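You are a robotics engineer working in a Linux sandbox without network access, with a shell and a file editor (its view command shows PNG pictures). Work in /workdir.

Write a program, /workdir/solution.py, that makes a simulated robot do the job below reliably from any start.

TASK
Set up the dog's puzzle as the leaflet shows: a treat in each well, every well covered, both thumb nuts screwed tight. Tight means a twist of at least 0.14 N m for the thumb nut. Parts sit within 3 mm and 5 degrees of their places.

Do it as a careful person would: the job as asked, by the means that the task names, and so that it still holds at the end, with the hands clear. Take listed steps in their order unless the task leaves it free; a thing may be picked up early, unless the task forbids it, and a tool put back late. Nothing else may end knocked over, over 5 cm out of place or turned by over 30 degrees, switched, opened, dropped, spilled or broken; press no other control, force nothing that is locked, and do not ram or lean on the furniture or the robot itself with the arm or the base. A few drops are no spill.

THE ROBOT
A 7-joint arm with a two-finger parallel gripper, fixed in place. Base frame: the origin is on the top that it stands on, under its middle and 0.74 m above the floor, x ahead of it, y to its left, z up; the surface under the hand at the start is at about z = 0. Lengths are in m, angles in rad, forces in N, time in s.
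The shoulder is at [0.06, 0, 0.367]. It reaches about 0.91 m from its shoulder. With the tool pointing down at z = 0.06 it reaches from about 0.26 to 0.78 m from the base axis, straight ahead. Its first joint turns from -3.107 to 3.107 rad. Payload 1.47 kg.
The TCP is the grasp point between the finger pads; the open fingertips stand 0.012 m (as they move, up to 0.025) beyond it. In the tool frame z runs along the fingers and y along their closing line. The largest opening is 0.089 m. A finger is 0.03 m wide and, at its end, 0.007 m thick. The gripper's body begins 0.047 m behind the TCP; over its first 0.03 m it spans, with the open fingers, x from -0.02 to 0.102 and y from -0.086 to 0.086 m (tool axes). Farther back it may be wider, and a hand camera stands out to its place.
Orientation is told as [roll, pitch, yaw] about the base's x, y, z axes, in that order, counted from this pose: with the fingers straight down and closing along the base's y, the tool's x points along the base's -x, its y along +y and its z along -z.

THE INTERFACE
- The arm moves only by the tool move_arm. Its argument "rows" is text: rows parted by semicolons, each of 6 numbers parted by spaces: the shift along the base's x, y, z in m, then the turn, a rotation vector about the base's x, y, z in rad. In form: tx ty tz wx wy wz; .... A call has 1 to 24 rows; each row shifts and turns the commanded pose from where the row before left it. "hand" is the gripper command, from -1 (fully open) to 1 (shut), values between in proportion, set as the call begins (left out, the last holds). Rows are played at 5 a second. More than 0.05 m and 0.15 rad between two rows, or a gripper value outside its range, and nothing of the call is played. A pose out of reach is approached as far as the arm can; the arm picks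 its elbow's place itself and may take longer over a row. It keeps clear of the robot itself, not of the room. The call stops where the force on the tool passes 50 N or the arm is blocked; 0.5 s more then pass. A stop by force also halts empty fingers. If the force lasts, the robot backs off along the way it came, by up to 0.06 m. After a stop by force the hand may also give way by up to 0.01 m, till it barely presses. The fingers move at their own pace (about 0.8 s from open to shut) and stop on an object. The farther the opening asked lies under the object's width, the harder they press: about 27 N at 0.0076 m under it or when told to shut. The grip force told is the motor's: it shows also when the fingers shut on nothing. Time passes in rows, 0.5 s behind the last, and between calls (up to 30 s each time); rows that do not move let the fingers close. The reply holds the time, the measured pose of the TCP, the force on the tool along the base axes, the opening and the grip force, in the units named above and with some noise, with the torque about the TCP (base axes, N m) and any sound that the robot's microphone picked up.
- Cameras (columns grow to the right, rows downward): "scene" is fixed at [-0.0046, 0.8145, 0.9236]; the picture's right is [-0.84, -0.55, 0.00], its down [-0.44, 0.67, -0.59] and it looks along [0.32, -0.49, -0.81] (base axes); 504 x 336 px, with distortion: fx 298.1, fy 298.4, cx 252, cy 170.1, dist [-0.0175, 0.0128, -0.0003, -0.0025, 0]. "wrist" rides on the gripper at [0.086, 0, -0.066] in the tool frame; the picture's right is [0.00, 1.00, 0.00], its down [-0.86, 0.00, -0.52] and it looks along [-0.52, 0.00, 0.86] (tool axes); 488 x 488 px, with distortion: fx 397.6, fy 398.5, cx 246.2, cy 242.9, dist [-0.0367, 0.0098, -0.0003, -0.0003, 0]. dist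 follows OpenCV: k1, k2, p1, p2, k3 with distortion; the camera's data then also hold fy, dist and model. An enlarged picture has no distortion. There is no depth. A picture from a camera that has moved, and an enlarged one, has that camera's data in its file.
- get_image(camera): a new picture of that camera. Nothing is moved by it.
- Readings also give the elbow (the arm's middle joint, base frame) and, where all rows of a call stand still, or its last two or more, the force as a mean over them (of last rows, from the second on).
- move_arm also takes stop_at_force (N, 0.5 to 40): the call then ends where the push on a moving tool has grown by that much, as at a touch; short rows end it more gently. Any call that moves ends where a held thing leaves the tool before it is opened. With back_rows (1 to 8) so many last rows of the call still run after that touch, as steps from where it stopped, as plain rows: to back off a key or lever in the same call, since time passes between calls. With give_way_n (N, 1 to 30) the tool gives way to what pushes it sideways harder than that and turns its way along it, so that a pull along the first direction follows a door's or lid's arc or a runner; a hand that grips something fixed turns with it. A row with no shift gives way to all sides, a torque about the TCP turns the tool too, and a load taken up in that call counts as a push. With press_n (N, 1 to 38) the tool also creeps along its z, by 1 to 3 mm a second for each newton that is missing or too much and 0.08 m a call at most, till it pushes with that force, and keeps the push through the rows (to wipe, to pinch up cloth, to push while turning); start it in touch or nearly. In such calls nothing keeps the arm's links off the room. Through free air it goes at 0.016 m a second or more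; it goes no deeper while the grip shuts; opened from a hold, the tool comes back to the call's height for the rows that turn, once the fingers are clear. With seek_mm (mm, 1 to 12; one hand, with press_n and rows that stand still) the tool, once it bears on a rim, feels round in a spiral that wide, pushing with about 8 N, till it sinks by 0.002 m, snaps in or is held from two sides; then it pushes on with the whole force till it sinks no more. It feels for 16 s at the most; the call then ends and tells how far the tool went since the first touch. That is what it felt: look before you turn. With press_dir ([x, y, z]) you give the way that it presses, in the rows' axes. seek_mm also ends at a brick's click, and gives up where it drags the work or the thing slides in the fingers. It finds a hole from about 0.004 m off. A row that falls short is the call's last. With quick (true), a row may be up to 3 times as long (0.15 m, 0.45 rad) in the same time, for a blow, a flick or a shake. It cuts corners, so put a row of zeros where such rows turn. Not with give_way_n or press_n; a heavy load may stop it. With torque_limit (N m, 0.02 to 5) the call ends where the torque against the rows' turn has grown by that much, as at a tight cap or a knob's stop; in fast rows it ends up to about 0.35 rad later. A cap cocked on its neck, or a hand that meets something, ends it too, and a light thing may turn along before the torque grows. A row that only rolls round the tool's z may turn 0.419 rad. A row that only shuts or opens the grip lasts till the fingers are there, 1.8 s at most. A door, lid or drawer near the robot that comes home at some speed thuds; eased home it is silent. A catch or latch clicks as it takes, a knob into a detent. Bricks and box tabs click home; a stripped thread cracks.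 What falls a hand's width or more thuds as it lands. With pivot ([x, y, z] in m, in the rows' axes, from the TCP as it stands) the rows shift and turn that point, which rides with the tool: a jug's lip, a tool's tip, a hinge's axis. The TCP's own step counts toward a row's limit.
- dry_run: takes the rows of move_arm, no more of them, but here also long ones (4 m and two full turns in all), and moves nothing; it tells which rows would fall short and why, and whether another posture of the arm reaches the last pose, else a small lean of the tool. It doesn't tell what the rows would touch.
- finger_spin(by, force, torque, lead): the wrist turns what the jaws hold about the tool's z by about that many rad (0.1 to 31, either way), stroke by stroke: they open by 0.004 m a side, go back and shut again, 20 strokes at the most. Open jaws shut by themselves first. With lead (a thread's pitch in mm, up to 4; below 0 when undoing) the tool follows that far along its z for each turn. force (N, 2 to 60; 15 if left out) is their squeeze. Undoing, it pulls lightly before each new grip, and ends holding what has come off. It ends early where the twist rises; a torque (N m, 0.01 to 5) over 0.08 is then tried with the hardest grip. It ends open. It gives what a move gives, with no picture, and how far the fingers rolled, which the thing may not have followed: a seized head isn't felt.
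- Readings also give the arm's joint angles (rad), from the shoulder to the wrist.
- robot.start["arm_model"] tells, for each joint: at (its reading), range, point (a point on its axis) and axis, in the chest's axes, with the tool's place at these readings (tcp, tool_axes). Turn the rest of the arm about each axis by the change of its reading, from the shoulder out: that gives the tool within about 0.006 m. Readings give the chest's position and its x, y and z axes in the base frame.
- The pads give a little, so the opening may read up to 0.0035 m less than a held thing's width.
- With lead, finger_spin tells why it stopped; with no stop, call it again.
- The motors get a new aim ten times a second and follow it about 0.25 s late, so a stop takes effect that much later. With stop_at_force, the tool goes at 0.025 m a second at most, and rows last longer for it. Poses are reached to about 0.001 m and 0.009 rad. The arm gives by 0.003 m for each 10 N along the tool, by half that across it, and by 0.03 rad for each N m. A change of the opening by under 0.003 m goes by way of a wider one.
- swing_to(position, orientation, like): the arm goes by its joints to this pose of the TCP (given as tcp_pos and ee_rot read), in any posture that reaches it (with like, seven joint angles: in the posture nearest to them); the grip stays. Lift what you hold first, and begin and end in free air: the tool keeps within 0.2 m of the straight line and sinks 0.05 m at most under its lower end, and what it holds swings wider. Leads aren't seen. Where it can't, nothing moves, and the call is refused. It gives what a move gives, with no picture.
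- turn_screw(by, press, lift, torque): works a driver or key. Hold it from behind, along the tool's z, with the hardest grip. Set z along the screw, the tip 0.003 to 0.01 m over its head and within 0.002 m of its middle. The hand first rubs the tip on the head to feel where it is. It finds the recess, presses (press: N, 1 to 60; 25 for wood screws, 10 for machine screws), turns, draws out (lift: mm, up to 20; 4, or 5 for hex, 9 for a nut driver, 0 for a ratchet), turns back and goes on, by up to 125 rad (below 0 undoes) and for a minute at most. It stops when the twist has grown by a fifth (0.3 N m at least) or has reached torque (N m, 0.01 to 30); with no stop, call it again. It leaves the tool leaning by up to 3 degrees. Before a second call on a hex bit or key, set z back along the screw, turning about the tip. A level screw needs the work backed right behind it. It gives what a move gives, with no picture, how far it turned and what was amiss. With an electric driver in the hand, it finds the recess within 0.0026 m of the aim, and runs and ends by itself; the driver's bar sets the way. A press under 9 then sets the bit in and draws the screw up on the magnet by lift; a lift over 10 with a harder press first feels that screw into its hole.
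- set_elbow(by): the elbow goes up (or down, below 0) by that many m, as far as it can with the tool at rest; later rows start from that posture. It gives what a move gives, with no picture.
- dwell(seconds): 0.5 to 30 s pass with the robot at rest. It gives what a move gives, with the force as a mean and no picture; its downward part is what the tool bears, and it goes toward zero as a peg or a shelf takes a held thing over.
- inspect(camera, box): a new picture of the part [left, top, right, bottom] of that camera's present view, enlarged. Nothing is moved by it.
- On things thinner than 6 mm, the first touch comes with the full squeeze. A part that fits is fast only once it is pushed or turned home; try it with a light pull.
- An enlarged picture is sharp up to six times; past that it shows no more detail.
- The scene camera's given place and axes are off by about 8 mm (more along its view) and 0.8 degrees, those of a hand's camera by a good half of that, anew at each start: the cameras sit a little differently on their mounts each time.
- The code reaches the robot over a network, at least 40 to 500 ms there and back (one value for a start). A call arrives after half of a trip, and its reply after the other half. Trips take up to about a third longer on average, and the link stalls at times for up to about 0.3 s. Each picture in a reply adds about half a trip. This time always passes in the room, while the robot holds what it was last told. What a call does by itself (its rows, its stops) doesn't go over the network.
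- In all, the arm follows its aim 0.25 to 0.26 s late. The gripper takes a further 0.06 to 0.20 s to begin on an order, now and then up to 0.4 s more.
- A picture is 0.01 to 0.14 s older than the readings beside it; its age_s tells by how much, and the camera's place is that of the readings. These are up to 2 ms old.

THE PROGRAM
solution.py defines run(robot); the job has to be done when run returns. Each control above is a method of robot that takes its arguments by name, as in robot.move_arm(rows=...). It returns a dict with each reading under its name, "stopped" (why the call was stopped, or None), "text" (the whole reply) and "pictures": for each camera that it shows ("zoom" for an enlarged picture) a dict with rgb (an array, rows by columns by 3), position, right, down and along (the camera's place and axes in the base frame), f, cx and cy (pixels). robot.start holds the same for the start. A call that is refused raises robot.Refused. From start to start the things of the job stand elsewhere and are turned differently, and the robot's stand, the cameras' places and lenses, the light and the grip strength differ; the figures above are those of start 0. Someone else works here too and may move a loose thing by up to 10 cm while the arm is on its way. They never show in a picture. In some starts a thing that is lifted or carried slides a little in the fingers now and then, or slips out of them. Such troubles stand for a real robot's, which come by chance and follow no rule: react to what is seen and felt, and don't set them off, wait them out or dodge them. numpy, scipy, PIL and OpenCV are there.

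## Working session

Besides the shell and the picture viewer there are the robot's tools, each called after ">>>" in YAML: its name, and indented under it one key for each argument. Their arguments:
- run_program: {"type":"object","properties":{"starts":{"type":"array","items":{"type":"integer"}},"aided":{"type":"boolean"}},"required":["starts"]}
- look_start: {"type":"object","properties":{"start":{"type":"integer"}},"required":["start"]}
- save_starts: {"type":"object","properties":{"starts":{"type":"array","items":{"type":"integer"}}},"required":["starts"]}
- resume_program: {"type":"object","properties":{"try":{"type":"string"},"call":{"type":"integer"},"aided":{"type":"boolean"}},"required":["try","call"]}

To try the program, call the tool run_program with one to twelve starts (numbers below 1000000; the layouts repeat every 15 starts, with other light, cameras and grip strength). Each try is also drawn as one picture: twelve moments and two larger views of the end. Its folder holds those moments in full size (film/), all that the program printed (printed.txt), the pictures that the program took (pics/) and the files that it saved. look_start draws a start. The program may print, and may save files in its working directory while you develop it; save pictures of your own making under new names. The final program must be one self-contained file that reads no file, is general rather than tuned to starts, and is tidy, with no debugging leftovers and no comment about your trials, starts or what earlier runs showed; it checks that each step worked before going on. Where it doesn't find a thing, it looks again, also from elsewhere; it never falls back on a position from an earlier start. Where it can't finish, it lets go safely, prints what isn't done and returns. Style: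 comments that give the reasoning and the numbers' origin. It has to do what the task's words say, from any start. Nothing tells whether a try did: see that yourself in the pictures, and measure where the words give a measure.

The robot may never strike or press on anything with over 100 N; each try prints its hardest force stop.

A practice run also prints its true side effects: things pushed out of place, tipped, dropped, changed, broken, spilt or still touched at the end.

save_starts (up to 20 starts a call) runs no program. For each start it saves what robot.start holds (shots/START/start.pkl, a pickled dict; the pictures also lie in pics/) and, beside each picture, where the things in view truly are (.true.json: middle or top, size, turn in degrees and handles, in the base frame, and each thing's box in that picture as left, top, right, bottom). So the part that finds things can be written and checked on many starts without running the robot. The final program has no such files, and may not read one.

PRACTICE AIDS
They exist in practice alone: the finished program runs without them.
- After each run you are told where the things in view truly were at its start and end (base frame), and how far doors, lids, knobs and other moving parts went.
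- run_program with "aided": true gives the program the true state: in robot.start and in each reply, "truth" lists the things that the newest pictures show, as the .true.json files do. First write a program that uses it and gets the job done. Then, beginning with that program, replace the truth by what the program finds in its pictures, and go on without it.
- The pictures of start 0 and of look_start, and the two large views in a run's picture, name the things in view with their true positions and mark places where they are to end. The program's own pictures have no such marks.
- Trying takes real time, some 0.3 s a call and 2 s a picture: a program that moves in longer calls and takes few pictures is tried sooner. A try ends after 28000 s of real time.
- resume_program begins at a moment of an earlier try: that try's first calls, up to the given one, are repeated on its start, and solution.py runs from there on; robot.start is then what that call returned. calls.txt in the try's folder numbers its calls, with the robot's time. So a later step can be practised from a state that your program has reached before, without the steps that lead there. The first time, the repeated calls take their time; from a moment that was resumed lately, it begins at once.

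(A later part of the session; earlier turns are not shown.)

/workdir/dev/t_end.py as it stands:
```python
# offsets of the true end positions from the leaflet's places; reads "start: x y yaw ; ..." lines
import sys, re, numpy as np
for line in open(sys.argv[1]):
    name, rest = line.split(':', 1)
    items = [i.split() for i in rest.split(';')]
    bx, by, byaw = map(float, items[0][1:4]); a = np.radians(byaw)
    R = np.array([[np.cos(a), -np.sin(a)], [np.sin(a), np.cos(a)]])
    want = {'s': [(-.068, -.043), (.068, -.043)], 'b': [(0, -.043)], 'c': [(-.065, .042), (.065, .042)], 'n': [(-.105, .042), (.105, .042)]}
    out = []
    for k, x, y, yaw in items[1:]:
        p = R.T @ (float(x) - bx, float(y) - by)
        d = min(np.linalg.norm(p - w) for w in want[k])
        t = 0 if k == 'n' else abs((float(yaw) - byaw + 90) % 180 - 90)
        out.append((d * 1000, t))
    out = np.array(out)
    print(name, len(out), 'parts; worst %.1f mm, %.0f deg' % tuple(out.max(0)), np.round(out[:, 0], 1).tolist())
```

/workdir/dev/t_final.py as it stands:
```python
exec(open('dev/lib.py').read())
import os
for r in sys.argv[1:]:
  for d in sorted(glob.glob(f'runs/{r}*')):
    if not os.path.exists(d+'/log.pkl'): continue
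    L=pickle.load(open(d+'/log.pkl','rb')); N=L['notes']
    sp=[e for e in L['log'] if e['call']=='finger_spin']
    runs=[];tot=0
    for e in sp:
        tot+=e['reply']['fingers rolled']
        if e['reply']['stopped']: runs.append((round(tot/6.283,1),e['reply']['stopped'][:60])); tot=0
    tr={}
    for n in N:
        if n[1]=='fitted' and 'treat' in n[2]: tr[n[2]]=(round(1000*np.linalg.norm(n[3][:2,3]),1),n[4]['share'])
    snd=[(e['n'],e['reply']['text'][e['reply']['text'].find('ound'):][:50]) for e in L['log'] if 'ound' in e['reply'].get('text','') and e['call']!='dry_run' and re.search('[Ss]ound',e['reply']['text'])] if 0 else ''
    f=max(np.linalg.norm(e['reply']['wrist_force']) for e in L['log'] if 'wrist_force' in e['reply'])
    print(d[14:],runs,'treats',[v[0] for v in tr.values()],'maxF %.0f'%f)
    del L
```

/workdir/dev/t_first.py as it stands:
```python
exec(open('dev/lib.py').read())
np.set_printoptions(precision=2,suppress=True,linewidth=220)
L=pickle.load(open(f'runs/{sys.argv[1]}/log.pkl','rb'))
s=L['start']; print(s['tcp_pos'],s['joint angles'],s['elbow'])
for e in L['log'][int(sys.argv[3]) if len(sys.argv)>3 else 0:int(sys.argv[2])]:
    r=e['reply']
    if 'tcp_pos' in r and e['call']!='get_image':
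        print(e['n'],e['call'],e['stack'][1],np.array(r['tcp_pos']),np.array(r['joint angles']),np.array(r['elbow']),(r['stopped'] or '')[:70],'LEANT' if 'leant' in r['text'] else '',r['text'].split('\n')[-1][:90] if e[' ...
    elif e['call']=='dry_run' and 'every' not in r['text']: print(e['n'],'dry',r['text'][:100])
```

>>> run_program:
  starts: [354,355,356,358,359,360,361,362,364,365]

```text
start 354: the program ran to its end; ended at 1177 s after 476 calls; force stops 0; side effects: none; picture: runs/057_start354/film.png
truly, at the start (base frame, m): puzzle board middle [0.304, -0.39, 0.025], turned -92.0 degrees; bone treat middle [0.155, -0.215, 0.008], turned 45.0 degrees; bone treat middle [0.48, -0.085, 0.008], turned 101.0 degrees; bone treat middle [0.445, -0.442, 0.008], turned -47.0 degrees; bone treat middle [0.281, -0.118, 0.012], turned 113.0 degrees; bone treat middle [0.481, -0.354, 0.008], turned 43.0 degrees; puzzle slider middle [0.455, -0.523, 0.014], turned 26.0 degrees; swing cover middle [0.45, -0.691, 0.015], turned -64.0 degrees; puzzle slider middle [0.124, -0.313, 0.014], turned -114.0 degrees; swing cover middle [0.325, -0.646, 0.015], turned -62.0 degrees; bone block middle [0.146, -0.74, 0.016], turned -56.0 degrees; thumb nut middle [0.31, -0.001, 0.008], turned -79.0 degrees; thumb nut middle [0.461, 0.055, 0.008], turned 104.0 degrees
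truly, at the end (base frame, m): puzzle board middle [0.304, -0.39, 0.025], turned -92.0 degrees; puzzle slider middle [0.259, -0.456, 0.046], turned 88.0 degrees; swing cover middle [0.349, -0.327, 0.047], turned -92.0 degrees; puzzle slider middle [0.263, -0.32, 0.046], turned -92.0 degrees; swing cover middle [0.343, -0.456, 0.047], turned 88.0 degrees; bone block middle [0.261, -0.388, 0.048], turned -92.0 degrees; thumb nut middle [0.35, -0.287, 0.049], turned -57.0 degrees; thumb nut middle [0.342, -0.497, 0.049], turned 109.0 degrees; treat tray middle [0.305, -0.14, 0.005], turned -95.0 degrees; dog puzzle leaflet middle [0.624, -0.308, 0.133], turned -90.0 degrees
The puzzle is set up.

start 355: the program ran to its end; ended at 1092 s after 462 calls; force stops 0; side effects: none; picture: runs/057_start355/film.png
truly, at the start (base frame, m): puzzle board middle [0.328, 0.301, 0.025], turned -7.0 degrees; bone treat middle [0.188, 0.123, 0.008], turned -164.0 degrees; bone treat middle [0.268, 0.439, 0.008], turned 22.0 degrees; bone treat middle [0.195, 0.485, 0.008], turned -83.0 degrees; bone treat middle [-0.006, 0.294, 0.012], turned 71.0 degrees; bone treat middle [0.016, 0.377, 0.012], turned -124.0 degrees; puzzle slider middle [0.524, 0.121, 0.014], turned 84.0 degrees; swing cover middle [0.722, 0.18, 0.015], turned 48.0 degrees; puzzle slider middle [0.388, 0.106, 0.014], turned 39.0 degrees; swing cover middle [0.709, 0.394, 0.015], turned 18.0 degrees; bone block middle [0.585, 0.367, 0.016], turned -55.0 degrees; thumb nut middle [-0.02, 0.516, 0.008], turned 61.0 degrees; thumb nut middle [0.065, 0.477, 0.008], turned 43.0 degrees; dog puzzle leaflet middle [0.25, 0.624, 0.133], turned 0.0 degrees; treat tray middle [0.05, 0.305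, 0.005], turned 0.0 degrees
truly, at the end (base frame, m): puzzle board middle [0.329, 0.3, 0.025], turned -8.0 degrees; puzzle slider middle [0.39, 0.249, 0.046], turned 172.0 degrees; swing cover middle [0.399, 0.333, 0.047], turned 173.0 degrees; puzzle slider middle [0.255, 0.267, 0.046], turned -8.0 degrees; swing cover middle [0.27, 0.35, 0.047], turned -8.0 degrees; bone block middle [0.323, 0.258, 0.048], turned -8.0 degrees; thumb nut middle [0.438, 0.328, 0.049], turned 86.0 degrees; thumb nut middle [0.23, 0.356, 0.049], turned 60.0 degrees; treat tray middle [0.049, 0.305, 0.005], turned 0.0 degrees; dog puzzle leaflet middle [0.25, 0.624, 0.133], turned 0.0 degrees
The puzzle is set up.

start 356: the program ran to its end; ended at 1035 s after 493 calls; force stops 0; side effects: none; picture: runs/057_start356/film.png
truly, at the start (base frame, m): puzzle board middle [0.436, 0.342, 0.025], turned 92.0 degrees; bone treat middle [0.093, 0.458, 0.008], turned 26.0 degrees; bone treat middle [0.127, 0.229, 0.012], turned 171.0 degrees; bone treat middle [0.27, 0.131, 0.008], turned 146.0 degrees; bone treat middle [0.274, 0.324, 0.008], turned -179.0 degrees; bone treat middle [0.284, 0.396, 0.008], turned 147.0 degrees; puzzle slider middle [0.595, 0.085, 0.014], turned 71.0 degrees; swing cover middle [0.738, 0.161, 0.015], turned -154.0 degrees; puzzle slider middle [0.624, 0.302, 0.014], turned 98.0 degrees; swing cover middle [0.729, 0.452, 0.015], turned -163.0 degrees; bone block middle [0.582, 0.43, 0.016], turned 75.0 degrees; thumb nut middle [-0.06, 0.365, 0.008], turned 126.0 degrees; thumb nut middle [0.155, 0.439, 0.008], turned 105.0 degrees; dog puzzle leaflet middle [0.377, 0.605, 0.133], turned -2.0 degrees; treat tray middle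 [0.104, 0.251, 0.005], turned 12.0 degrees
truly, at the end (base frame, m): puzzle board middle [0.435, 0.341, 0.025], turned 92.0 degrees; puzzle slider middle [0.476, 0.411, 0.046], turned 92.0 degrees; swing cover middle [0.392, 0.406, 0.047], turned -88.0 degrees; puzzle slider middle [0.48, 0.274, 0.046], turned 92.0 degrees; swing cover middle [0.394, 0.275, 0.047], turned 92.0 degrees; bone block middle [0.478, 0.343, 0.048], turned 92.0 degrees; thumb nut middle [0.39, 0.445, 0.049], turned 157.0 degrees; thumb nut middle [0.396, 0.235, 0.049], turned 132.0 degrees; dog puzzle leaflet middle [0.377, 0.605, 0.133], turned -2.0 degrees; treat tray middle [0.104, 0.251, 0.005], turned 12.0 degrees
The puzzle is set up.

start 358: the program ran to its end; ended at 1065 s after 445 calls; force stops 0; side effects: none; picture: runs/057_start358/film.png
truly, at the start (base frame, m): puzzle board middle [0.35, 0.25, 0.025], turned 0.0 degrees; bone treat middle [0.398, 0.079, 0.008], turned 42.0 degrees; bone treat middle [0.27, 0.04, 0.008], turned 172.0 degrees; bone treat middle [0.052, 0.308, 0.012], turned 43.0 degrees; bone treat middle [0.323, 0.375, 0.008], turned -141.0 degrees; bone treat middle [0.156, 0.391, 0.008], turned -131.0 degrees; puzzle slider middle [0.539, 0.074, 0.014], turned 148.0 degrees; swing cover middle [0.706, 0.206, 0.015], turned -46.0 degrees; puzzle slider middle [0.556, 0.221, 0.014], turned 21.0 degrees; swing cover middle [0.789, 0.381, 0.015], turned 23.0 degrees; bone block middle [0.591, 0.35, 0.016], turned 48.0 degrees; thumb nut middle [0.235, 0.387, 0.008], turned -44.0 degrees; thumb nut middle [0.034, 0.467, 0.008], turned 43.0 degrees; dog puzzle leaflet middle [0.299, 0.55, 0.133], turned 4.0 degrees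; treat tray middle [0.076, 0.281, 0.005], turned -13.0 degrees
truly, at the end (base frame, m): puzzle board middle [0.349, 0.249, 0.025], turned 0.0 degrees; puzzle slider middle [0.417, 0.207, 0.046], turned -179.0 degrees; swing cover middle [0.285, 0.291, 0.047], turned 0.0 degrees; puzzle slider middle [0.282, 0.206, 0.046], turned 1.0 degrees; swing cover middle [0.414, 0.291, 0.047], turned 180.0 degrees; bone block middle [0.35, 0.206, 0.048], turned 0.0 degrees; thumb nut middle [0.244, 0.291, 0.049], turned 62.0 degrees; thumb nut middle [0.454, 0.291, 0.049], turned -14.0 degrees; treat tray middle [0.076, 0.281, 0.005], turned -13.0 degrees; dog puzzle leaflet middle [0.299, 0.55, 0.133], turned 4.0 degrees
The puzzle is set up.

start 359: the program ran to its end; ended at 1039 s after 483 calls; force stops 0; side effects: none; picture: runs/057_start359/film.png
truly, at the start (base frame, m): puzzle board middle [0.297, -0.308, 0.025], turned -90.0 degrees; bone treat middle [0.448, -0.279, 0.008], turned 137.0 degrees; bone treat middle [0.276, -0.015, 0.012], turned -72.0 degrees; bone treat middle [0.457, -0.118, 0.008], turned -56.0 degrees; bone treat middle [0.372, -0.087, 0.012], turned -154.0 degrees; bone treat middle [0.35, 0.081, 0.008], turned -36.0 degrees; puzzle slider middle [0.298, -0.689, 0.014], turned -149.0 degrees; swing cover middle [0.079, -0.586, 0.015], turned 18.0 degrees; puzzle slider middle [0.228, -0.529, 0.014], turned 6.0 degrees; swing cover middle [0.466, -0.563, 0.015], turned 46.0 degrees; bone block middle [0.446, -0.404, 0.016], turned 11.0 degrees; thumb nut middle [0.281, 0.129, 0.008], turned -93.0 degrees; thumb nut middle [0.468, 0.108, 0.008], turned 168.0 degrees; dog puzzle leaflet middle [0.615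, -0.224, 0.133], turned -92.0 degrees; treat tray middle [0.287, -0.062, 0.005], turned -83.0 degrees
truly, at the end (base frame, m): puzzle board middle [0.296, -0.307, 0.025], turned -90.0 degrees; puzzle slider middle [0.253, -0.376, 0.046], turned -90.0 degrees; swing cover middle [0.337, -0.372, 0.047], turned 90.0 degrees; puzzle slider middle [0.253, -0.239, 0.046], turned 90.0 degrees; swing cover middle [0.337, -0.242, 0.047], turned -90.0 degrees; bone block middle [0.253, -0.308, 0.048], turned -90.0 degrees; thumb nut middle [0.337, -0.412, 0.049], turned -84.0 degrees; thumb nut middle [0.338, -0.202, 0.049], turned -162.0 degrees; treat tray middle [0.288, -0.063, 0.005], turned -83.0 degrees; dog puzzle leaflet middle [0.615, -0.224, 0.133], turned -92.0 degrees
179 Setback: the slider has been moved.
The puzzle is set up.

start 360: the program ran to its end; ended at 1092 s after 513 calls; force stops 0; side effects: none; picture: runs/057_start360/film.png
truly, at the start (base frame, m): puzzle board middle [0.3, 0.297, 0.025], turned -89.0 degrees; bone treat middle [0.223, 0.683, 0.008], turned 106.0 degrees; bone treat middle [0.155, 0.23, 0.008], turned 106.0 degrees; bone treat middle [0.222, 0.552, 0.012], turned 90.0 degrees; bone treat middle [0.157, 0.383, 0.008], turned -61.0 degrees; bone treat middle [0.144, 0.493, 0.008], turned 103.0 degrees; puzzle slider middle [0.449, -0.118, 0.014], turned 28.0 degrees; swing cover middle [0.179, -0.131, 0.015], turned 22.0 degrees; puzzle slider middle [0.212, 0.048, 0.014], turned 122.0 degrees; swing cover middle [0.411, 0.042, 0.015], turned 57.0 degrees; bone block middle [0.463, 0.222, 0.016], turned -95.0 degrees; thumb nut middle [0.418, 0.679, 0.008], turned -134.0 degrees; thumb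 nut middle [0.476, 0.461, 0.008], turned -92.0 degrees
truly, at the end (base frame, m): puzzle board middle [0.3, 0.296, 0.025], turned -89.0 degrees; puzzle slider middle [0.259, 0.227, 0.046], turned 91.0 degrees; swing cover middle [0.343, 0.232, 0.047], turned 91.0 degrees; puzzle slider middle [0.256, 0.364, 0.046], turned 91.0 degrees; swing cover middle [0.341, 0.362, 0.047], turned -88.0 degrees; bone block middle [0.257, 0.296, 0.048], turned -89.0 degrees; thumb nut middle [0.344, 0.192, 0.049], turned -79.0 degrees; thumb nut middle [0.34, 0.402, 0.049], turned -17.0 degrees; treat tray middle [0.312, 0.533, 0.005], turned -90.0 degrees; dog puzzle leaflet middle [0.621, 0.376, 0.133], turned -90.0 degrees
The puzzle is set up.

start 361: the program ran to its end; ended at 1134 s after 488 calls; force stops 0; side effects: none; picture: runs/057_start361/film.png
truly, at the start (base frame, m): puzzle board middle [0.333, -0.163, 0.025], turned 141.0 degrees; bone treat middle [0.38, 0.111, 0.008], turned 154.0 degrees; bone treat middle [0.239, 0.201, 0.012], turned 124.0 degrees; bone treat middle [0.185, 0.284, 0.008], turned 175.0 degrees; bone treat middle [0.537, 0.022, 0.008], turned 175.0 degrees; bone treat middle [0.474, -0.019, 0.008], turned 96.0 degrees; puzzle slider middle [0.645, -0.361, 0.014], turned -60.0 degrees; swing cover middle [0.598, -0.504, 0.015], turned -161.0 degrees; puzzle slider middle [0.547, -0.261, 0.014], turned 32.0 degrees; swing cover middle [0.639, -0.186, 0.015], turned 148.0 degrees; bone block middle [0.774, -0.293, 0.016], turned 70.0 degrees; thumb nut middle [0.465, 0.068, 0.008], turned -168.0 degrees; thumb nut middle [0.352, 0.249, 0.008], turned 124.0 degrees; dog puzzle leaflet middle [0.644, 0.137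, 0.133], turned -45.0 degrees; treat tray middle [0.222, 0.12, 0.005], turned -43.0 degrees
truly, at the end (base frame, m): puzzle board middle [0.333, -0.163, 0.025], turned 141.0 degrees; puzzle slider middle [0.308, -0.088, 0.046], turned -39.0 degrees; swing cover middle [0.256, -0.155, 0.047], turned -40.0 degrees; puzzle slider middle [0.413, -0.173, 0.046], turned -39.0 degrees; swing cover middle [0.357, -0.237, 0.047], turned 141.0 degrees; bone block middle [0.361, -0.131, 0.048], turned -39.0 degrees; thumb nut middle [0.388, -0.262, 0.049], turned -123.0 degrees; thumb nut middle [0.225, -0.129, 0.049], turned 139.0 degrees; treat tray middle [0.222, 0.12, 0.005], turned -43.0 degrees
113 Setback: the treat was not found as it had been.
The puzzle is set up.

start 362: the program ran to its end; ended at 1130 s after 457 calls; force stops 0; side effects: none; picture: runs/057_start362/film.png
truly, at the start (base frame, m): puzzle board middle [0.389, -0.035, 0.025], turned -45.0 degrees; bone treat middle [0.234, 0.386, 0.008], turned 41.0 degrees; bone treat middle [0.365, 0.203, 0.008], turned -178.0 degrees; bone treat middle [0.184, -0.169, 0.008], turned -88.0 degrees; bone treat middle [0.401, 0.134, 0.008], turned 49.0 degrees; bone treat middle [0.542, 0.029, 0.008], turned 81.0 degrees; puzzle slider middle [0.39, -0.241, 0.014], turned -52.0 degrees; swing cover middle [0.809, -0.273, 0.015], turned -169.0 degrees; puzzle slider middle [0.514, -0.208, 0.014], turned -105.0 degrees; swing cover middle [0.792, -0.108, 0.015], turned -169.0 degrees; bone block middle [0.632, -0.075, 0.016], turned 20.0 degrees; thumb nut middle [0.356, 0.272, 0.008], turned -46.0 degrees; treat tray middle [0.216, 0.145, 0.005], turned -45.0 degrees; dog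 puzzle leaflet middle [0.617, 0.197, 0.133], turned -45.0 degrees
truly, at the end (base frame, m): puzzle board middle [0.388, -0.035, 0.025], turned -45.0 degrees; puzzle slider middle [0.309, -0.018, 0.046], turned -45.0 degrees; swing cover middle [0.464, -0.052, 0.047], turned 135.0 degrees; puzzle slider middle [0.405, -0.113, 0.046], turned -45.0 degrees; swing cover middle [0.372, 0.04, 0.047], turned -45.0 degrees; bone block middle [0.359, -0.066, 0.048], turned -45.0 degrees; thumb nut middle [0.492, -0.08, 0.049], turned -102.0 degrees; thumb nut middle [0.344, 0.068, 0.049], turned -12.0 degrees; treat tray middle [0.216, 0.145, 0.005], turned -45.0 degrees; dog puzzle leaflet middle [0.617, 0.197, 0.133], turned -45.0 degrees
261 Setback: the swing cover has been moved.
The puzzle is set up.

start 364: the program ran to its end; ended at 1215 s after 555 calls; force stops 0; side effects: none; picture: runs/057_start364/film.png
truly, at the start (base frame, m): puzzle board middle [0.431, 0.123, 0.025], turned -40.0 degrees; bone treat middle [0.593, 0.009, 0.008], turned 46.0 degrees; bone treat middle [0.337, -0.043, 0.008], turned 67.0 degrees; bone treat middle [0.61, 0.263, 0.012], turned 137.0 degrees; bone treat middle [0.642, 0.052, 0.008], turned -106.0 degrees; bone treat middle [0.385, -0.12, 0.008], turned -108.0 degrees; puzzle slider middle [0.175, 0.108, 0.014], turned -7.0 degrees; swing cover middle [0.142, -0.15, 0.015], turned -146.0 degrees; puzzle slider middle [0.247, 0.002, 0.014], turned 79.0 degrees; swing cover middle [0.181, -0.281, 0.015], turned 108.0 degrees; bone block middle [0.29, -0.164, 0.016], turned -114.0 degrees; thumb nut middle [0.737, 0.355, 0.008], turned -124.0 degrees; thumb nut middle [0.783, 0.322, 0.008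], turned -61.0 degrees; dog puzzle leaflet middle [0.681, -0.112, 0.133], turned -135.0 degrees; treat tray middle [0.589, 0.283, 0.005], turned -139.0 degrees
truly, at the end (base frame, m): puzzle board middle [0.43, 0.122, 0.025], turned -40.0 degrees; puzzle slider middle [0.454, 0.044, 0.046], turned -40.0 degrees; swing cover middle [0.507, 0.112, 0.047], turned 139.0 degrees; puzzle slider middle [0.351, 0.134, 0.046], turned 140.0 degrees; swing cover middle [0.407, 0.195, 0.047], turned -41.0 degrees; bone block middle [0.403, 0.089, 0.048], turned -41.0 degrees; thumb nut middle [0.377, 0.222, 0.049], turned 0.0 degrees; thumb nut middle [0.537, 0.086, 0.049], turned 17.0 degrees; treat tray middle [0.589, 0.283, 0.005], turned -139.0 degrees; dog puzzle leaflet middle [0.681, -0.112, 0.133], turned -135.0 degrees
190 Setback: the slider has been moved.
479 Setback: the arm fell short.
The puzzle is set up.

start 365: the program ran to its end; ended at 1175 s after 527 calls; force stops 0; side effects: none; picture: runs/057_start365/film.png
truly, at the start (base frame, m): puzzle board middle [0.224, -0.267, 0.025], turned -167.0 degrees; bone treat middle [0.397, 0.136, 0.008], turned -110.0 degrees; bone treat middle [0.159, -0.059, 0.008], turned -33.0 degrees; bone treat middle [0.295, 0.092, 0.008], turned 9.0 degrees; bone treat middle [0.314, -0.001, 0.012], turned -95.0 degrees; bone treat middle [0.479, -0.131, 0.008], turned -11.0 degrees; puzzle slider middle [0.246, -0.504, 0.014], turned -60.0 degrees; swing cover middle [0.182, -0.774, 0.015], turned 140.0 degrees; puzzle slider middle [0.442, -0.229, 0.014], turned 26.0 degrees; swing cover middle [0.498, -0.631, 0.015], turned 30.0 degrees; bone block middle [0.385, -0.457, 0.016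], turned -50.0 degrees; thumb nut middle [0.494, 0.05, 0.008], turned -98.0 degrees; thumb nut middle [0.489, 0.172, 0.008], turned 136.0 degrees; dog puzzle leaflet middle [0.624, -0.25, 0.133], turned -90.0 degrees; treat tray middle [0.305, -0.05, 0.005], turned -90.0 degrees
truly, at the end (base frame, m): puzzle board middle [0.223, -0.266, 0.025], turned -167.0 degrees; puzzle slider middle [0.28, -0.21, 0.046], turned 12.0 degrees; swing cover middle [0.169, -0.322, 0.047], turned 12.0 degrees; puzzle slider middle [0.148, -0.238, 0.046], turned 12.0 degrees; swing cover middle [0.296, -0.293, 0.047], turned -167.0 degrees; bone block middle [0.214, -0.224, 0.048], turned 13.0 degrees; thumb nut middle [0.334, -0.284, 0.049], turned -85.0 degrees; thumb nut middle [0.129, -0.33, 0.049], turned 109.0 degrees; treat tray middle [0.305, -0.05, 0.005], turned -90.0 degrees; dog puzzle leaflet middle [0.624, -0.25, 0.133], turned -90.0 degrees
98 Setback: the arm fell short.
The puzzle is set up.
```

```bash
cd /workdir && cat > my/e057.txt <<'E'
354: B 0.304 -0.39 -92; s 0.259 -0.456 88; c 0.349 -0.327 -92; s 0.263 -0.32 -92; c 0.343 -0.456 88; b 0.261 -0.388 -92
355: B 0.329 0.3 -8; s 0.39 0.249 172; c 0.399 0.333 173; s 0.255 0.267 -8; c 0.27 0.35 -8; b 0.323 0.258 -8
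356: B 0.435 0.341 92; s 0.476 0.411 92; c 0.392 0.406 -88; s 0.48 0.274 92; c 0.394 0.275 92; b 0.478 0.343 92
358: B 0.349 0.249 0; s 0.417 0.207 -179; c 0.285 0.291 0; s 0.282 0.206 1; c 0.414 0.291 180; b 0.35 0.206 0
359: B 0.296 -0.307 -90; s 0.253 -0.376 -90; c 0.337 -0.372 90; s 0.253 -0.239 90; c 0.337 -0.242 -90; b 0.253 -0.308 -90
360: B 0.3 0.296 -89; s 0.259 0.227 91; c 0.343 0.232 91; s 0.256 0.364 91; c 0.341 0.362 -88; b 0.257 0.296 -89
361: B 0.333 -0.163 141; s 0.308 -0.088 -39; c 0.256 -0.155 -40; s 0.413 -0.173 -39; c 0.357 -0.237 141; b 0.361 -0.131 -39
362: B 0.388 -0.035 -45; s 0.309 -0.018 -45; c 0.464 -0.052 135; s 0.405 -0.113 -45; c 0.372 0.04 -45; b 0.359 -0.066 -45
364: B 0.43 0.122 -40; s 0.454 0.044 -40; c 0.507 0.112 139; s 0.351 0.134 140; c 0.407 0.195 -41; b 0.403 0.089 -41
365: B 0.223 -0.266 -167; s 0.28 -0.21 12; c 0.169 -0.322 12; s 0.148 -0.238 12; c 0.296 -0.293 -167; b 0.214 -0.224 13
E
python3 dev/t_end.py my/e057.txt | cut -c1-40; python3 dev/t_final.py 057 2>&1 | sed 's/the twist rose to the torque[^)]*/T/g' | cut -c1-230; python3 dev/t_leant.py 057 | tail -3; python3 dev/t_first.py 057_start364 484 472; python3 dev/t_first.py 057_start365 100 94
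```

```text
354 5 parts; worst 0.9 mm, 0 deg [0.6, 0
355 5 parts; worst 1.1 mm, 1 deg [1.1, 0
356 5 parts; worst 2.0 mm, 0 deg [0.7, 2
358 5 parts; worst 1.0 mm, 1 deg [1.0, 1
359 5 parts; worst 1.0 mm, 0 deg [1.0, 1
360 5 parts; worst 0.8 mm, 1 deg [0.8, 0
361 5 parts; worst 1.7 mm, 1 deg [1.4, 0
362 5 parts; worst 1.5 mm, 0 deg [0.8, 0
364 5 parts; worst 1.4 mm, 1 deg [1.4, 0
365 5 parts; worst 1.7 mm, 1 deg [1.3, 0
354 [(5.7, 'the twist at the wrist rose to the torque asked for'), (5.7, 'the twist at the wrist rose to the torque asked for')] treats [np.float64(0.6), np.float64(0.8), np.float64(0.6), np.float64(0.5), np.float64(0.5)] maxF 6
355 [(5.7, 'the twist at the wrist rose to the torque asked for'), (5.8, 'the twist at the wrist rose to the torque asked for')] treats [np.float64(1.1), np.float64(1.3), np.float64(0.5), np.float64(1.5), np.float64(1.7)] maxF 3
356 [(5.8, 'the twist at the wrist rose to the torque asked for'), (5.8, 'the twist at the wrist rose to the torque asked for')] treats [np.float64(0.1), np.float64(0.6), np.float64(0.4), np.float64(0.3), np.float64(0.5)] maxF 4
358 [(5.8, 'the twist at the wrist rose to the torque asked for'), (5.7, 'the twist at the wrist rose to the torque asked for')] treats [np.float64(1.6), np.float64(1.2), np.float64(0.9), np.float64(0.8), np.float64(0.9)] maxF 3
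359 [(5.8, 'the twist at the wrist rose to the torque asked for'), (5.8, 'the twist at the wrist rose to the torque asked for')] treats [np.float64(1.3), np.float64(1.5), np.float64(0.9), np.float64(0.6), np.float64(1.1)] maxF 5
360 [(5.7, 'the twist at the wrist rose to the torque asked for'), (5.8, 'the twist at the wrist rose to the torque asked for')] treats [np.float64(0.3), np.float64(1.6), np.float64(0.8), np.float64(1.5), np.float64(0.5)] maxF 5
361 [(5.8, 'the twist at the wrist rose to the torque asked for'), (5.8, 'the twist at the wrist rose to the torque asked for')] treats [np.float64(1.5), np.float64(1.1), np.float64(0.1), np.float64(0.7), np.float64(0.6)] maxF 5
362 [(5.7, 'the twist at the wrist rose to the torque asked for'), (5.7, 'the twist at the wrist rose to the torque asked for')] treats [np.float64(0.8), np.float64(1.2), np.float64(1.1), np.float64(1.8), np.float64(1.1)] maxF 6
364 [(5.8, 'the twist at the wrist rose to the torque asked for'), (5.8, 'the twist at the wrist rose to the torque asked for')] treats [np.float64(1.3), np.float64(1.4), np.float64(0.8), np.float64(0.1), np.float64(0.5)] maxF 4
365 [(5.8, 'the twist at the wrist rose to the torque asked for'), (5.8, 'the twist at the wrist rose to the torque asked for')] treats [np.float64(0.8), np.float64(0.5), np.float64(1.5), np.float64(0.7), np.float64(0.2)] maxF 6
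057_start365 [-0.92 -0.15  0.09] mirrored share 0.00
  376 swing wall 0.65 from [-0.52  0.64 -1.63  1.54 -2.5  -1.64  2.29] 
10 runs 3 swings
[0.4623, 0.0152, 0.267] [1.459, -0.637, -1.293, 2.339, -0.691, 1.114, -2.564] [0.0956, -0.17, 0.6123]
474 move_arm go [0.29 0.32 0.07] [ 0.24  0.46  0.61  2.44 -0.69  0.41  0.67] [0.22 0.07 0.61]   
476 move_arm line [0.29 0.32 0.07] [ 0.24  0.45  0.61  2.45 -0.69  0.41  0.66] [0.21 0.07 0.61]   
477 move_arm line [0.29 0.32 0.03] [ 0.38  0.58  0.44  2.4  -0.85  0.32  0.79] [0.24 0.09 0.59]   
478 move_arm pick [0.29 0.32 0.03] [ 0.38  0.58  0.43  2.4  -0.86  0.3   0.8 ] [0.24 0.1  0.58]   
479 move_arm line [0.29 0.32 0.08] [ 0.24  0.43  0.61  2.47 -0.67  0.39  0.66] [0.21 0.07 0.62]   
480 set_elbow travel [0.29 0.32 0.08] [ 0.35  0.4   0.52  2.48 -0.56  0.36  0.58] [0.2  0.08 0.62]   chest axes: [[1.0, 0.0, 0.0], [0.0, 1.0, 0.0], [0.0, 0.0, 1.0]]
482 move_arm go [0.25 0.28 0.08] [ 0.26  0.27  0.58  2.68 -0.58  0.28  0.35] [0.17 0.06 0.64]   
484 move_arm line [0.25 0.28 0.05] [ 0.42  0.38  0.39  2.63 -0.78  0.21  0.51] [0.19 0.08 0.62]   
[0.3308, -0.2982, 0.2707] [-0.923, -0.152, 0.087, 2.375, 0.016, 0.916, 2.293] [0.066, -0.0053, 0.6661]
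95 move_arm go [ 0.17 -0.07  0.07] [ 0.06  0.   -0.6   3.02  0.02  0.57  0.  ] [ 0.1  -0.03  0.66]   
97 move_arm line [ 0.17 -0.07  0.07] [ 0.05  0.   -0.61  3.02  0.02  0.57  0.01] [ 0.1  -0.03  0.66]   
98 move_arm line [ 0.16 -0.06  0.04] [-0.01  0.24 -0.38  3.    0.44  0.39 -0.27] [ 0.18 -0.02  0.64]   
100 move_arm go [ 0.3  -0.23  0.15] [ 0.08 -0.17 -0.96  2.77  0.22  0.46 -1.69] [ 0.04 -0.05  0.66]   
```

>>> run_program:
  starts: [363,366,367,368,372,375,376,377,379,380]

```text
start 363: the program ran to its end; ended at 1218 s after 473 calls; force stops 0; side effects: none; picture: runs/058_start363/film.png
truly, at the start (base frame, m): puzzle board middle [0.443, -0.147, 0.025], turned -46.0 degrees; bone treat middle [0.381, 0.237, 0.008], turned 162.0 degrees; bone treat middle [0.228, 0.047, 0.012], turned -50.0 degrees; bone treat middle [0.197, -0.139, 0.008], turned 139.0 degrees; bone treat middle [0.334, 0.055, 0.012], turned 23.0 degrees; bone treat middle [0.279, -0.191, 0.008], turned -173.0 degrees; puzzle slider middle [0.32, -0.313, 0.014], turned 86.0 degrees; swing cover middle [0.577, -0.409, 0.015], turned -115.0 degrees; puzzle slider middle [0.726, -0.17, 0.014], turned 17.0 degrees; swing cover middle [0.707, -0.298, 0.015], turned 155.0 degrees; bone block middle [0.492, 0.018, 0.016], turned -65.0 degrees; thumb nut middle [0.444, 0.114, 0.008], turned 124.0 degrees; thumb nut middle [0.193, 0.212, 0.008], turned -171.0 degrees; dog puzzle leaflet middle [0.618, 0.123, 0.133], turned -45.0 degrees; treat tray middle [0.251, 0.039, 0.005], turned -45.0 degrees
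truly, at the end (base frame, m): puzzle board middle [0.442, -0.148, 0.025], turned -46.0 degrees; puzzle slider middle [0.364, -0.128, 0.046], turned 134.0 degrees; swing cover middle [0.518, -0.165, 0.047], turned 133.0 degrees; puzzle slider middle [0.457, -0.225, 0.046], turned -47.0 degrees; swing cover middle [0.428, -0.072, 0.047], turned -47.0 degrees; bone block middle [0.412, -0.177, 0.048], turned -46.0 degrees; thumb nut middle [0.4, -0.043, 0.049], turned -27.0 degrees; thumb nut middle [0.545, -0.195, 0.049], turned -150.0 degrees; treat tray middle [0.251, 0.039, 0.005], turned -45.0 degrees; dog puzzle leaflet middle [0.618, 0.123, 0.133], turned -45.0 degrees
211 Setback: the slider has been moved.
The puzzle is set up.

start 366: the program ran to its end; ended at 1106 s after 501 calls; force stops 0; side effects: none; picture: runs/058_start366/film.png
truly, at the start (base frame, m): puzzle board middle [0.539, -0.247, 0.025], turned -54.0 degrees; bone treat middle [0.364, 0.078, 0.012], turned -178.0 degrees; bone treat middle [0.493, 0.15, 0.008], turned 156.0 degrees; bone treat middle [0.214, 0.21, 0.008], turned 151.0 degrees; bone treat middle [0.418, 0.34, 0.008], turned 130.0 degrees; bone treat middle [0.443, 0.201, 0.008], turned -2.0 degrees; puzzle slider middle [0.751, -0.332, 0.014], turned 30.0 degrees; swing cover middle [0.647, -0.489, 0.015], turned -17.0 degrees; puzzle slider middle [0.516, 0.059, 0.014], turned 93.0 degrees; swing cover middle [0.63, -0.009, 0.015], turned -66.0 degrees; bone block middle [0.443, -0.003, 0.016], turned 38.0 degrees; thumb nut middle [0.2, -0.118, 0.008], turned 1.0 degrees; thumb nut middle [0.294, -0.168, 0.008], turned 62.0 degrees; treat tray middle [0.336, 0.1, 0.005], turned -47.0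 degrees; dog puzzle leaflet middle [0.652, 0.217, 0.133], turned -46.0 degrees
truly, at the end (base frame, m): puzzle board middle [0.539, -0.247, 0.025], turned -54.0 degrees; puzzle slider middle [0.465, -0.217, 0.046], turned -54.0 degrees; swing cover middle [0.612, -0.275, 0.047], turned 126.0 degrees; puzzle slider middle [0.545, -0.328, 0.046], turned 126.0 degrees; swing cover middle [0.535, -0.17, 0.047], turned -54.0 degrees; bone block middle [0.505, -0.273, 0.048], turned -54.0 degrees; thumb nut middle [0.635, -0.307, 0.049], turned 83.0 degrees; thumb nut middle [0.511, -0.137, 0.049], turned 173.0 degrees; treat tray middle [0.336, 0.1, 0.005], turned -47.0 degrees; dog puzzle leaflet middle [0.652, 0.217, 0.133], turned -46.0 degrees
The puzzle is set up.

start 367: the program ran to its end; ended at 977 s after 439 calls; force stops 0; side effects: none; picture: runs/058_start367/film.png
truly, at the start (base frame, m): puzzle board middle [0.453, -0.117, 0.025], turned -45.0 degrees; bone treat middle [0.207, 0.28, 0.008], turned 136.0 degrees; bone treat middle [0.265, 0.074, 0.012], turned -62.0 degrees; bone treat middle [0.501, 0.021, 0.008], turned 94.0 degrees; bone treat middle [0.311, -0.026, 0.008], turned 50.0 degrees; bone treat middle [0.587, -0.023, 0.008], turned -141.0 degrees; puzzle slider middle [0.32, -0.203, 0.014], turned -150.0 degrees; swing cover middle [0.571, -0.452, 0.015], turned -101.0 degrees; puzzle slider middle [0.382, -0.362, 0.014], turned 91.0 degrees; swing cover middle [0.708, -0.296, 0.015], turned -145.0 degrees; bone block middle [0.672, -0.106, 0.016], turned 0.0 degrees; thumb nut middle [0.171, 0.12, 0.008], turned -58.0 degrees; thumb nut middle [0.381, 0.237, 0.008], turned -66.0 degrees; dog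 puzzle leaflet middle [0.66, 0.155, 0.133], turned -46.0 degrees; treat tray middle [0.286, 0.074, 0.005], turned -45.0 degrees
truly, at the end (base frame, m): puzzle board middle [0.451, -0.117, 0.025], turned -45.0 degrees; puzzle slider middle [0.373, -0.098, 0.046], turned -45.0 degrees; swing cover middle [0.527, -0.132, 0.047], turned 134.0 degrees; puzzle slider middle [0.47, -0.195, 0.046], turned 135.0 degrees; swing cover middle [0.435, -0.041, 0.047], turned -46.0 degrees; bone block middle [0.422, -0.147, 0.048], turned -45.0 degrees; thumb nut middle [0.555, -0.161, 0.049], turned -3.0 degrees; thumb nut middle [0.407, -0.013, 0.049], turned -30.0 degrees; treat tray middle [0.286, 0.074, 0.005], turned -45.0 degrees; dog puzzle leaflet middle [0.66, 0.155, 0.133], turned -46.0 degrees
The puzzle is set up.

start 368: the program ran to its end; ended at 1113 s after 479 calls; force stops 0; side effects: none; picture: runs/058_start368/film.png
truly, at the start (base frame, m): puzzle board middle [0.325, -0.278, 0.025], turned -91.0 degrees; bone treat middle [0.304, -0.065, 0.012], turned -159.0 degrees; bone treat middle [0.103, -0.228, 0.008], turned 119.0 degrees; bone treat middle [0.466, 0.096, 0.008], turned -117.0 degrees; bone treat middle [0.385, 0.001, 0.012], turned -78.0 degrees; bone treat middle [0.452, -0.168, 0.008], turned -78.0 degrees; puzzle slider middle [0.473, -0.327, 0.014], turned 63.0 degrees; swing cover middle [0.063, -0.491, 0.015], turned -2.0 degrees; puzzle slider middle [0.231, -0.592, 0.014], turned 176.0 degrees; swing cover middle [0.426, -0.639, 0.015], turned -18.0 degrees; bone block middle [0.574, -0.532, 0.016], turned 5.0 degrees; thumb nut middle [0.459, -0.005, 0.008], turned 162.0 degrees; thumb nut middle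 [0.288, 0.088, 0.008], turned -5.0 degrees; treat tray middle [0.305, -0.05, 0.005], turned -90.0 degrees; dog puzzle leaflet middle [0.624, -0.25, 0.133], turned -90.0 degrees
truly, at the end (base frame, m): puzzle board middle [0.325, -0.279, 0.025], turned -91.0 degrees; puzzle slider middle [0.281, -0.346, 0.046], turned 89.0 degrees; swing cover middle [0.368, -0.214, 0.047], turned -91.0 degrees; puzzle slider middle [0.283, -0.21, 0.046], turned -91.0 degrees; swing cover middle [0.366, -0.344, 0.047], turned 89.0 degrees; bone block middle [0.283, -0.278, 0.048], turned -91.0 degrees; thumb nut middle [0.369, -0.174, 0.049], turned -145.0 degrees; thumb nut middle [0.365, -0.384, 0.049], turned 10.0 degrees; treat tray middle [0.305, -0.05, 0.005], turned -90.0 degrees; dog puzzle leaflet middle [0.624, -0.25, 0.133], turned -90.0 degrees
The puzzle is set up.

start 372: the program ran to its end; ended at 1112 s after 509 calls; force stops 0; side effects: none; picture: runs/058_start372/film.png
truly, at the start (base frame, m): puzzle board middle [0.443, -0.145, 0.025], turned 41.0 degrees; bone treat middle [0.294, 0.033, 0.012], turned 116.0 degrees; bone treat middle [0.368, 0.084, 0.008], turned 170.0 degrees; bone treat middle [0.176, -0.159, 0.008], turned 180.0 degrees; bone treat middle [0.291, -0.303, 0.008], turned 143.0 degrees; bone treat middle [0.179, 0.119, 0.008], turned -46.0 degrees; puzzle slider middle [0.496, -0.389, 0.014], turned 51.0 degrees; swing cover middle [0.572, -0.53, 0.015], turned -87.0 degrees; puzzle slider middle [0.605, -0.352, 0.014], turned 15.0 degrees; swing cover middle [0.755, -0.322, 0.015], turned 15.0 degrees; bone block middle [0.641, -0.189, 0.016], turned -165.0 degrees; thumb nut middle [0.419, 0.032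, 0.008], turned -15.0 degrees; thumb nut middle [0.362, 0.162, 0.008], turned -52.0 degrees; dog puzzle leaflet middle [0.617, 0.056, 0.133], turned -45.0 degrees; treat tray middle [0.251, -0.032, 0.005], turned -45.0 degrees
truly, at the end (base frame, m): puzzle board middle [0.442, -0.145, 0.025], turned 41.0 degrees; puzzle slider middle [0.42, -0.222, 0.046], turned 42.0 degrees; swing cover middle [0.366, -0.157, 0.047], turned 41.0 degrees; puzzle slider middle [0.522, -0.132, 0.046], turned 41.0 degrees; swing cover middle [0.463, -0.071, 0.047], turned -139.0 degrees; bone block middle [0.471, -0.177, 0.048], turned -139.0 degrees; thumb nut middle [0.336, -0.183, 0.049], turned 21.0 degrees; thumb nut middle [0.493, -0.044, 0.049], turned 65.0 degrees; treat tray middle [0.251, -0.032, 0.005], turned -45.0 degrees; dog puzzle leaflet middle [0.617, 0.056, 0.133], turned -45.0 degrees
343 Setback: the swing cover has been moved.
The puzzle is set up.

start 375: the program ran to its end; ended at 1203 s after 536 calls; force stops 0; side effects: none; picture: runs/058_start375/film.png
truly, at the start (base frame, m): puzzle board middle [0.3, 0.297, 0.025], turned -89.0 degrees; bone treat middle [0.223, 0.683, 0.008], turned 106.0 degrees; bone treat middle [0.155, 0.23, 0.008], turned 106.0 degrees; bone treat middle [0.222, 0.552, 0.012], turned 90.0 degrees; bone treat middle [0.157, 0.383, 0.008], turned -61.0 degrees; bone treat middle [0.144, 0.493, 0.008], turned 103.0 degrees; puzzle slider middle [0.449, -0.118, 0.014], turned 28.0 degrees; swing cover middle [0.179, -0.131, 0.015], turned 22.0 degrees; puzzle slider middle [0.212, 0.048, 0.014], turned 122.0 degrees; swing cover middle [0.411, 0.042, 0.015], turned 57.0 degrees; bone block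 middle [0.463, 0.222, 0.016], turned -95.0 degrees; thumb nut middle [0.418, 0.679, 0.008], turned -134.0 degrees; thumb nut middle [0.476, 0.461, 0.008], turned -92.0 degrees; dog puzzle leaflet middle [0.621, 0.376, 0.133], turned -90.0 degrees
truly, at the end (base frame, m): puzzle board middle [0.3, 0.297, 0.025], turned -89.0 degrees; puzzle slider middle [0.258, 0.228, 0.046], turned 90.0 degrees; swing cover middle [0.342, 0.233, 0.047], turned 91.0 degrees; puzzle slider middle [0.256, 0.363, 0.046], turned 91.0 degrees; swing cover middle [0.341, 0.362, 0.047], turned -89.0 degrees; bone block middle [0.258, 0.297, 0.048], turned -89.0 degrees; thumb nut middle [0.344, 0.193, 0.049], turned -79.0 degrees; thumb nut middle [0.34, 0.403, 0.049], turned -22.0 degrees; treat tray middle [0.313, 0.533, 0.005], turned -90.0 degrees; dog puzzle leaflet middle [0.621, 0.376, 0.133], turned -90.0 degrees
139 Setback: the arm fell short.
356 Setback: the swing cover has turned in the fingers.
The puzzle is set up.

start 376: the program ran to its end; ended at 1039 s after 477 calls; force stops 0; side effects: none; picture: runs/058_start376/film.png
truly, at the start (base frame, m): puzzle board middle [0.333, -0.163, 0.025], turned 141.0 degrees; bone treat middle [0.38, 0.111, 0.008], turned 154.0 degrees; bone treat middle [0.239, 0.201, 0.012], turned 124.0 degrees; bone treat middle [0.185, 0.284, 0.008], turned 175.0 degrees; bone treat middle [0.537, 0.022, 0.008], turned 175.0 degrees; bone treat middle [0.474, -0.019, 0.008], turned 96.0 degrees; puzzle slider middle [0.645, -0.361, 0.014], turned -60.0 degrees; swing cover middle [0.598, -0.504, 0.015], turned -161.0 degrees; puzzle slider middle [0.547, -0.261, 0.014], turned 32.0 degrees; swing cover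 middle [0.639, -0.186, 0.015], turned 148.0 degrees; bone block middle [0.774, -0.293, 0.016], turned 70.0 degrees; thumb nut middle [0.465, 0.068, 0.008], turned -168.0 degrees; thumb nut middle [0.352, 0.249, 0.008], turned 124.0 degrees; dog puzzle leaflet middle [0.644, 0.137, 0.133], turned -45.0 degrees; treat tray middle [0.222, 0.12, 0.005], turned -43.0 degrees
truly, at the end (base frame, m): puzzle board middle [0.332, -0.162, 0.025], turned 140.0 degrees; puzzle slider middle [0.307, -0.085, 0.046], turned -39.0 degrees; swing cover middle [0.256, -0.153, 0.047], turned -40.0 degrees; puzzle slider middle [0.412, -0.173, 0.046], turned -40.0 degrees; swing cover middle [0.355, -0.236, 0.047], turned 140.0 degrees; bone block middle [0.36, -0.129, 0.048], turned 140.0 degrees; thumb nut middle [0.386, -0.261, 0.049], turned -125.0 degrees; thumb nut middle [0.224, -0.128, 0.049], turned 121.0 degrees; treat tray middle [0.222, 0.12, 0.005], turned -43.0 degrees; dog puzzle leaflet middle [0.644, 0.137, 0.133], turned -45.0 degrees
The puzzle is set up.

start 377: the program ran to its end; ended at 1092 s after 509 calls; force stops 0; side effects: none; picture: runs/058_start377/film.png
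truly, at the start (base frame, m): puzzle board middle [0.389, -0.035, 0.025], turned -45.0 degrees; bone treat middle [0.234, 0.386, 0.008], turned 41.0 degrees; bone treat middle [0.365, 0.203, 0.008], turned -178.0 degrees; bone treat middle [0.184, -0.169, 0.008], turned -88.0 degrees; bone treat middle [0.401, 0.134, 0.008], turned 49.0 degrees; bone treat middle [0.542, 0.029, 0.008], turned 81.0 degrees; puzzle slider middle [0.39, -0.241, 0.014], turned -52.0 degrees; swing cover middle [0.809, -0.273, 0.015], turned -169.0 degrees; puzzle slider middle [0.514, -0.208, 0.014], turned -105.0 degrees; swing cover middle [0.792, -0.108, 0.015], turned -169.0 degrees; bone block middle [0.632, -0.075, 0.016], turned 20.0 degrees; thumb nut middle [0.356, 0.272, 0.008], turned -46.0 degrees
truly, at the end (base frame, m): puzzle board middle [0.388, -0.036, 0.025], turned -45.0 degrees; puzzle slider middle [0.309, -0.018, 0.046], turned -45.0 degrees; swing cover middle [0.464, -0.053, 0.047], turned 135.0 degrees; puzzle slider middle [0.407, -0.115, 0.046], turned -45.0 degrees; swing cover middle [0.372, 0.039, 0.047], turned -45.0 degrees; bone block middle [0.358, -0.066, 0.048], turned -45.0 degrees; thumb nut middle [0.492, -0.081, 0.049], turned -105.0 degrees; thumb nut middle [0.344, 0.068, 0.049], turned 1.0 degrees; treat tray middle [0.216, 0.145, 0.005], turned -45.0 degrees; dog puzzle leaflet middle [0.617, 0.197, 0.133], turned -45.0 degrees
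204 Setback: the left slider does not go into its place.
The puzzle is set up.

start 379: the program ran to its end; ended at 1126 s after 526 calls; force stops 0; side effects: none; picture: runs/058_start379/film.png
truly, at the start (base frame, m): puzzle board middle [0.431, 0.123, 0.025], turned -40.0 degrees; bone treat middle [0.593, 0.009, 0.008], turned 46.0 degrees; bone treat middle [0.337, -0.043, 0.008], turned 67.0 degrees; bone treat middle [0.61, 0.263, 0.012], turned 137.0 degrees; bone treat middle [0.642, 0.052, 0.008], turned -106.0 degrees; bone treat middle [0.385, -0.12, 0.008], turned -108.0 degrees; puzzle slider middle [0.175, 0.108, 0.014], turned -7.0 degrees; swing cover middle [0.142, -0.15, 0.015], turned -146.0 degrees; puzzle slider middle [0.247, 0.002, 0.014], turned 79.0 degrees; swing cover middle [0.181, -0.281, 0.015], turned 108.0 degrees; bone block middle [0.29, -0.164, 0.016], turned -114.0 degrees; thumb nut middle [0.737, 0.355, 0.008], turned -124.0 degrees; thumb nut middle [0.783, 0.322, 0.008], turned -61.0 degrees; treat tray middle [0.589, 0.283, 0.005], turned -139.0 degrees
truly, at the end (base frame, m): puzzle board middle [0.431, 0.122, 0.025], turned -41.0 degrees; puzzle slider middle [0.351, 0.134, 0.046], turned -41.0 degrees; swing cover middle [0.409, 0.196, 0.047], turned -41.0 degrees; puzzle slider middle [0.455, 0.046, 0.046], turned 139.0 degrees; swing cover middle [0.507, 0.112, 0.047], turned 140.0 degrees; bone block middle [0.404, 0.09, 0.048], turned -41.0 degrees; thumb nut middle [0.378, 0.222, 0.049], turned 10.0 degrees; thumb nut middle [0.538, 0.086, 0.049], turned 22.0 degrees; treat tray middle [0.589, 0.283, 0.005], turned -139.0 degrees; dog puzzle leaflet middle [0.681, -0.112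, 0.133], turned -135.0 degrees
The puzzle is set up.

start 380: the program ran to its end; ended at 1276 s after 516 calls; force stops 0; side effects: none; picture: runs/058_start380/film.png
truly, at the start (base frame, m): puzzle board middle [0.224, -0.267, 0.025], turned -167.0 degrees; bone treat middle [0.397, 0.136, 0.008], turned -110.0 degrees; bone treat middle [0.159, -0.059, 0.008], turned -33.0 degrees; bone treat middle [0.295, 0.092, 0.008], turned 9.0 degrees; bone treat middle [0.479, -0.131, 0.008], turned -11.0 degrees; puzzle slider middle [0.246, -0.504, 0.014], turned -60.0 degrees; swing cover middle [0.182, -0.774, 0.015], turned 140.0 degrees; puzzle slider middle [0.442, -0.229, 0.014], turned 26.0 degrees; swing cover middle [0.498, -0.631, 0.015], turned 30.0 degrees; bone block middle [0.385, -0.457, 0.016], turned -50.0 degrees; thumb nut middle [0.494, 0.05, 0.008], turned -98.0 degrees; thumb nut middle [0.489, 0.172, 0.008], turned 136.0 degrees
truly, at the end (base frame, m): puzzle board middle [0.222, -0.264, 0.025], turned -168.0 degrees; puzzle slider middle [0.279, -0.209, 0.046], turned 12.0 degrees; swing cover middle [0.168, -0.319, 0.047], turned 12.0 degrees; puzzle slider middle [0.147, -0.236, 0.046], turned 12.0 degrees; swing cover middle [0.294, -0.292, 0.047], turned -168.0 degrees; bone block middle [0.214, -0.223, 0.048], turned 12.0 degrees; thumb nut middle [0.334, -0.284, 0.049], turned -75.0 degrees; thumb nut middle [0.128, -0.327, 0.049], turned 100.0 degrees; treat tray middle [0.305, -0.05, 0.005], turned -90.0 degrees; dog puzzle leaflet middle [0.624, -0.25, 0.133], turned -90.0 degrees
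71 Setback: the arm fell short.
The puzzle is set up.
```

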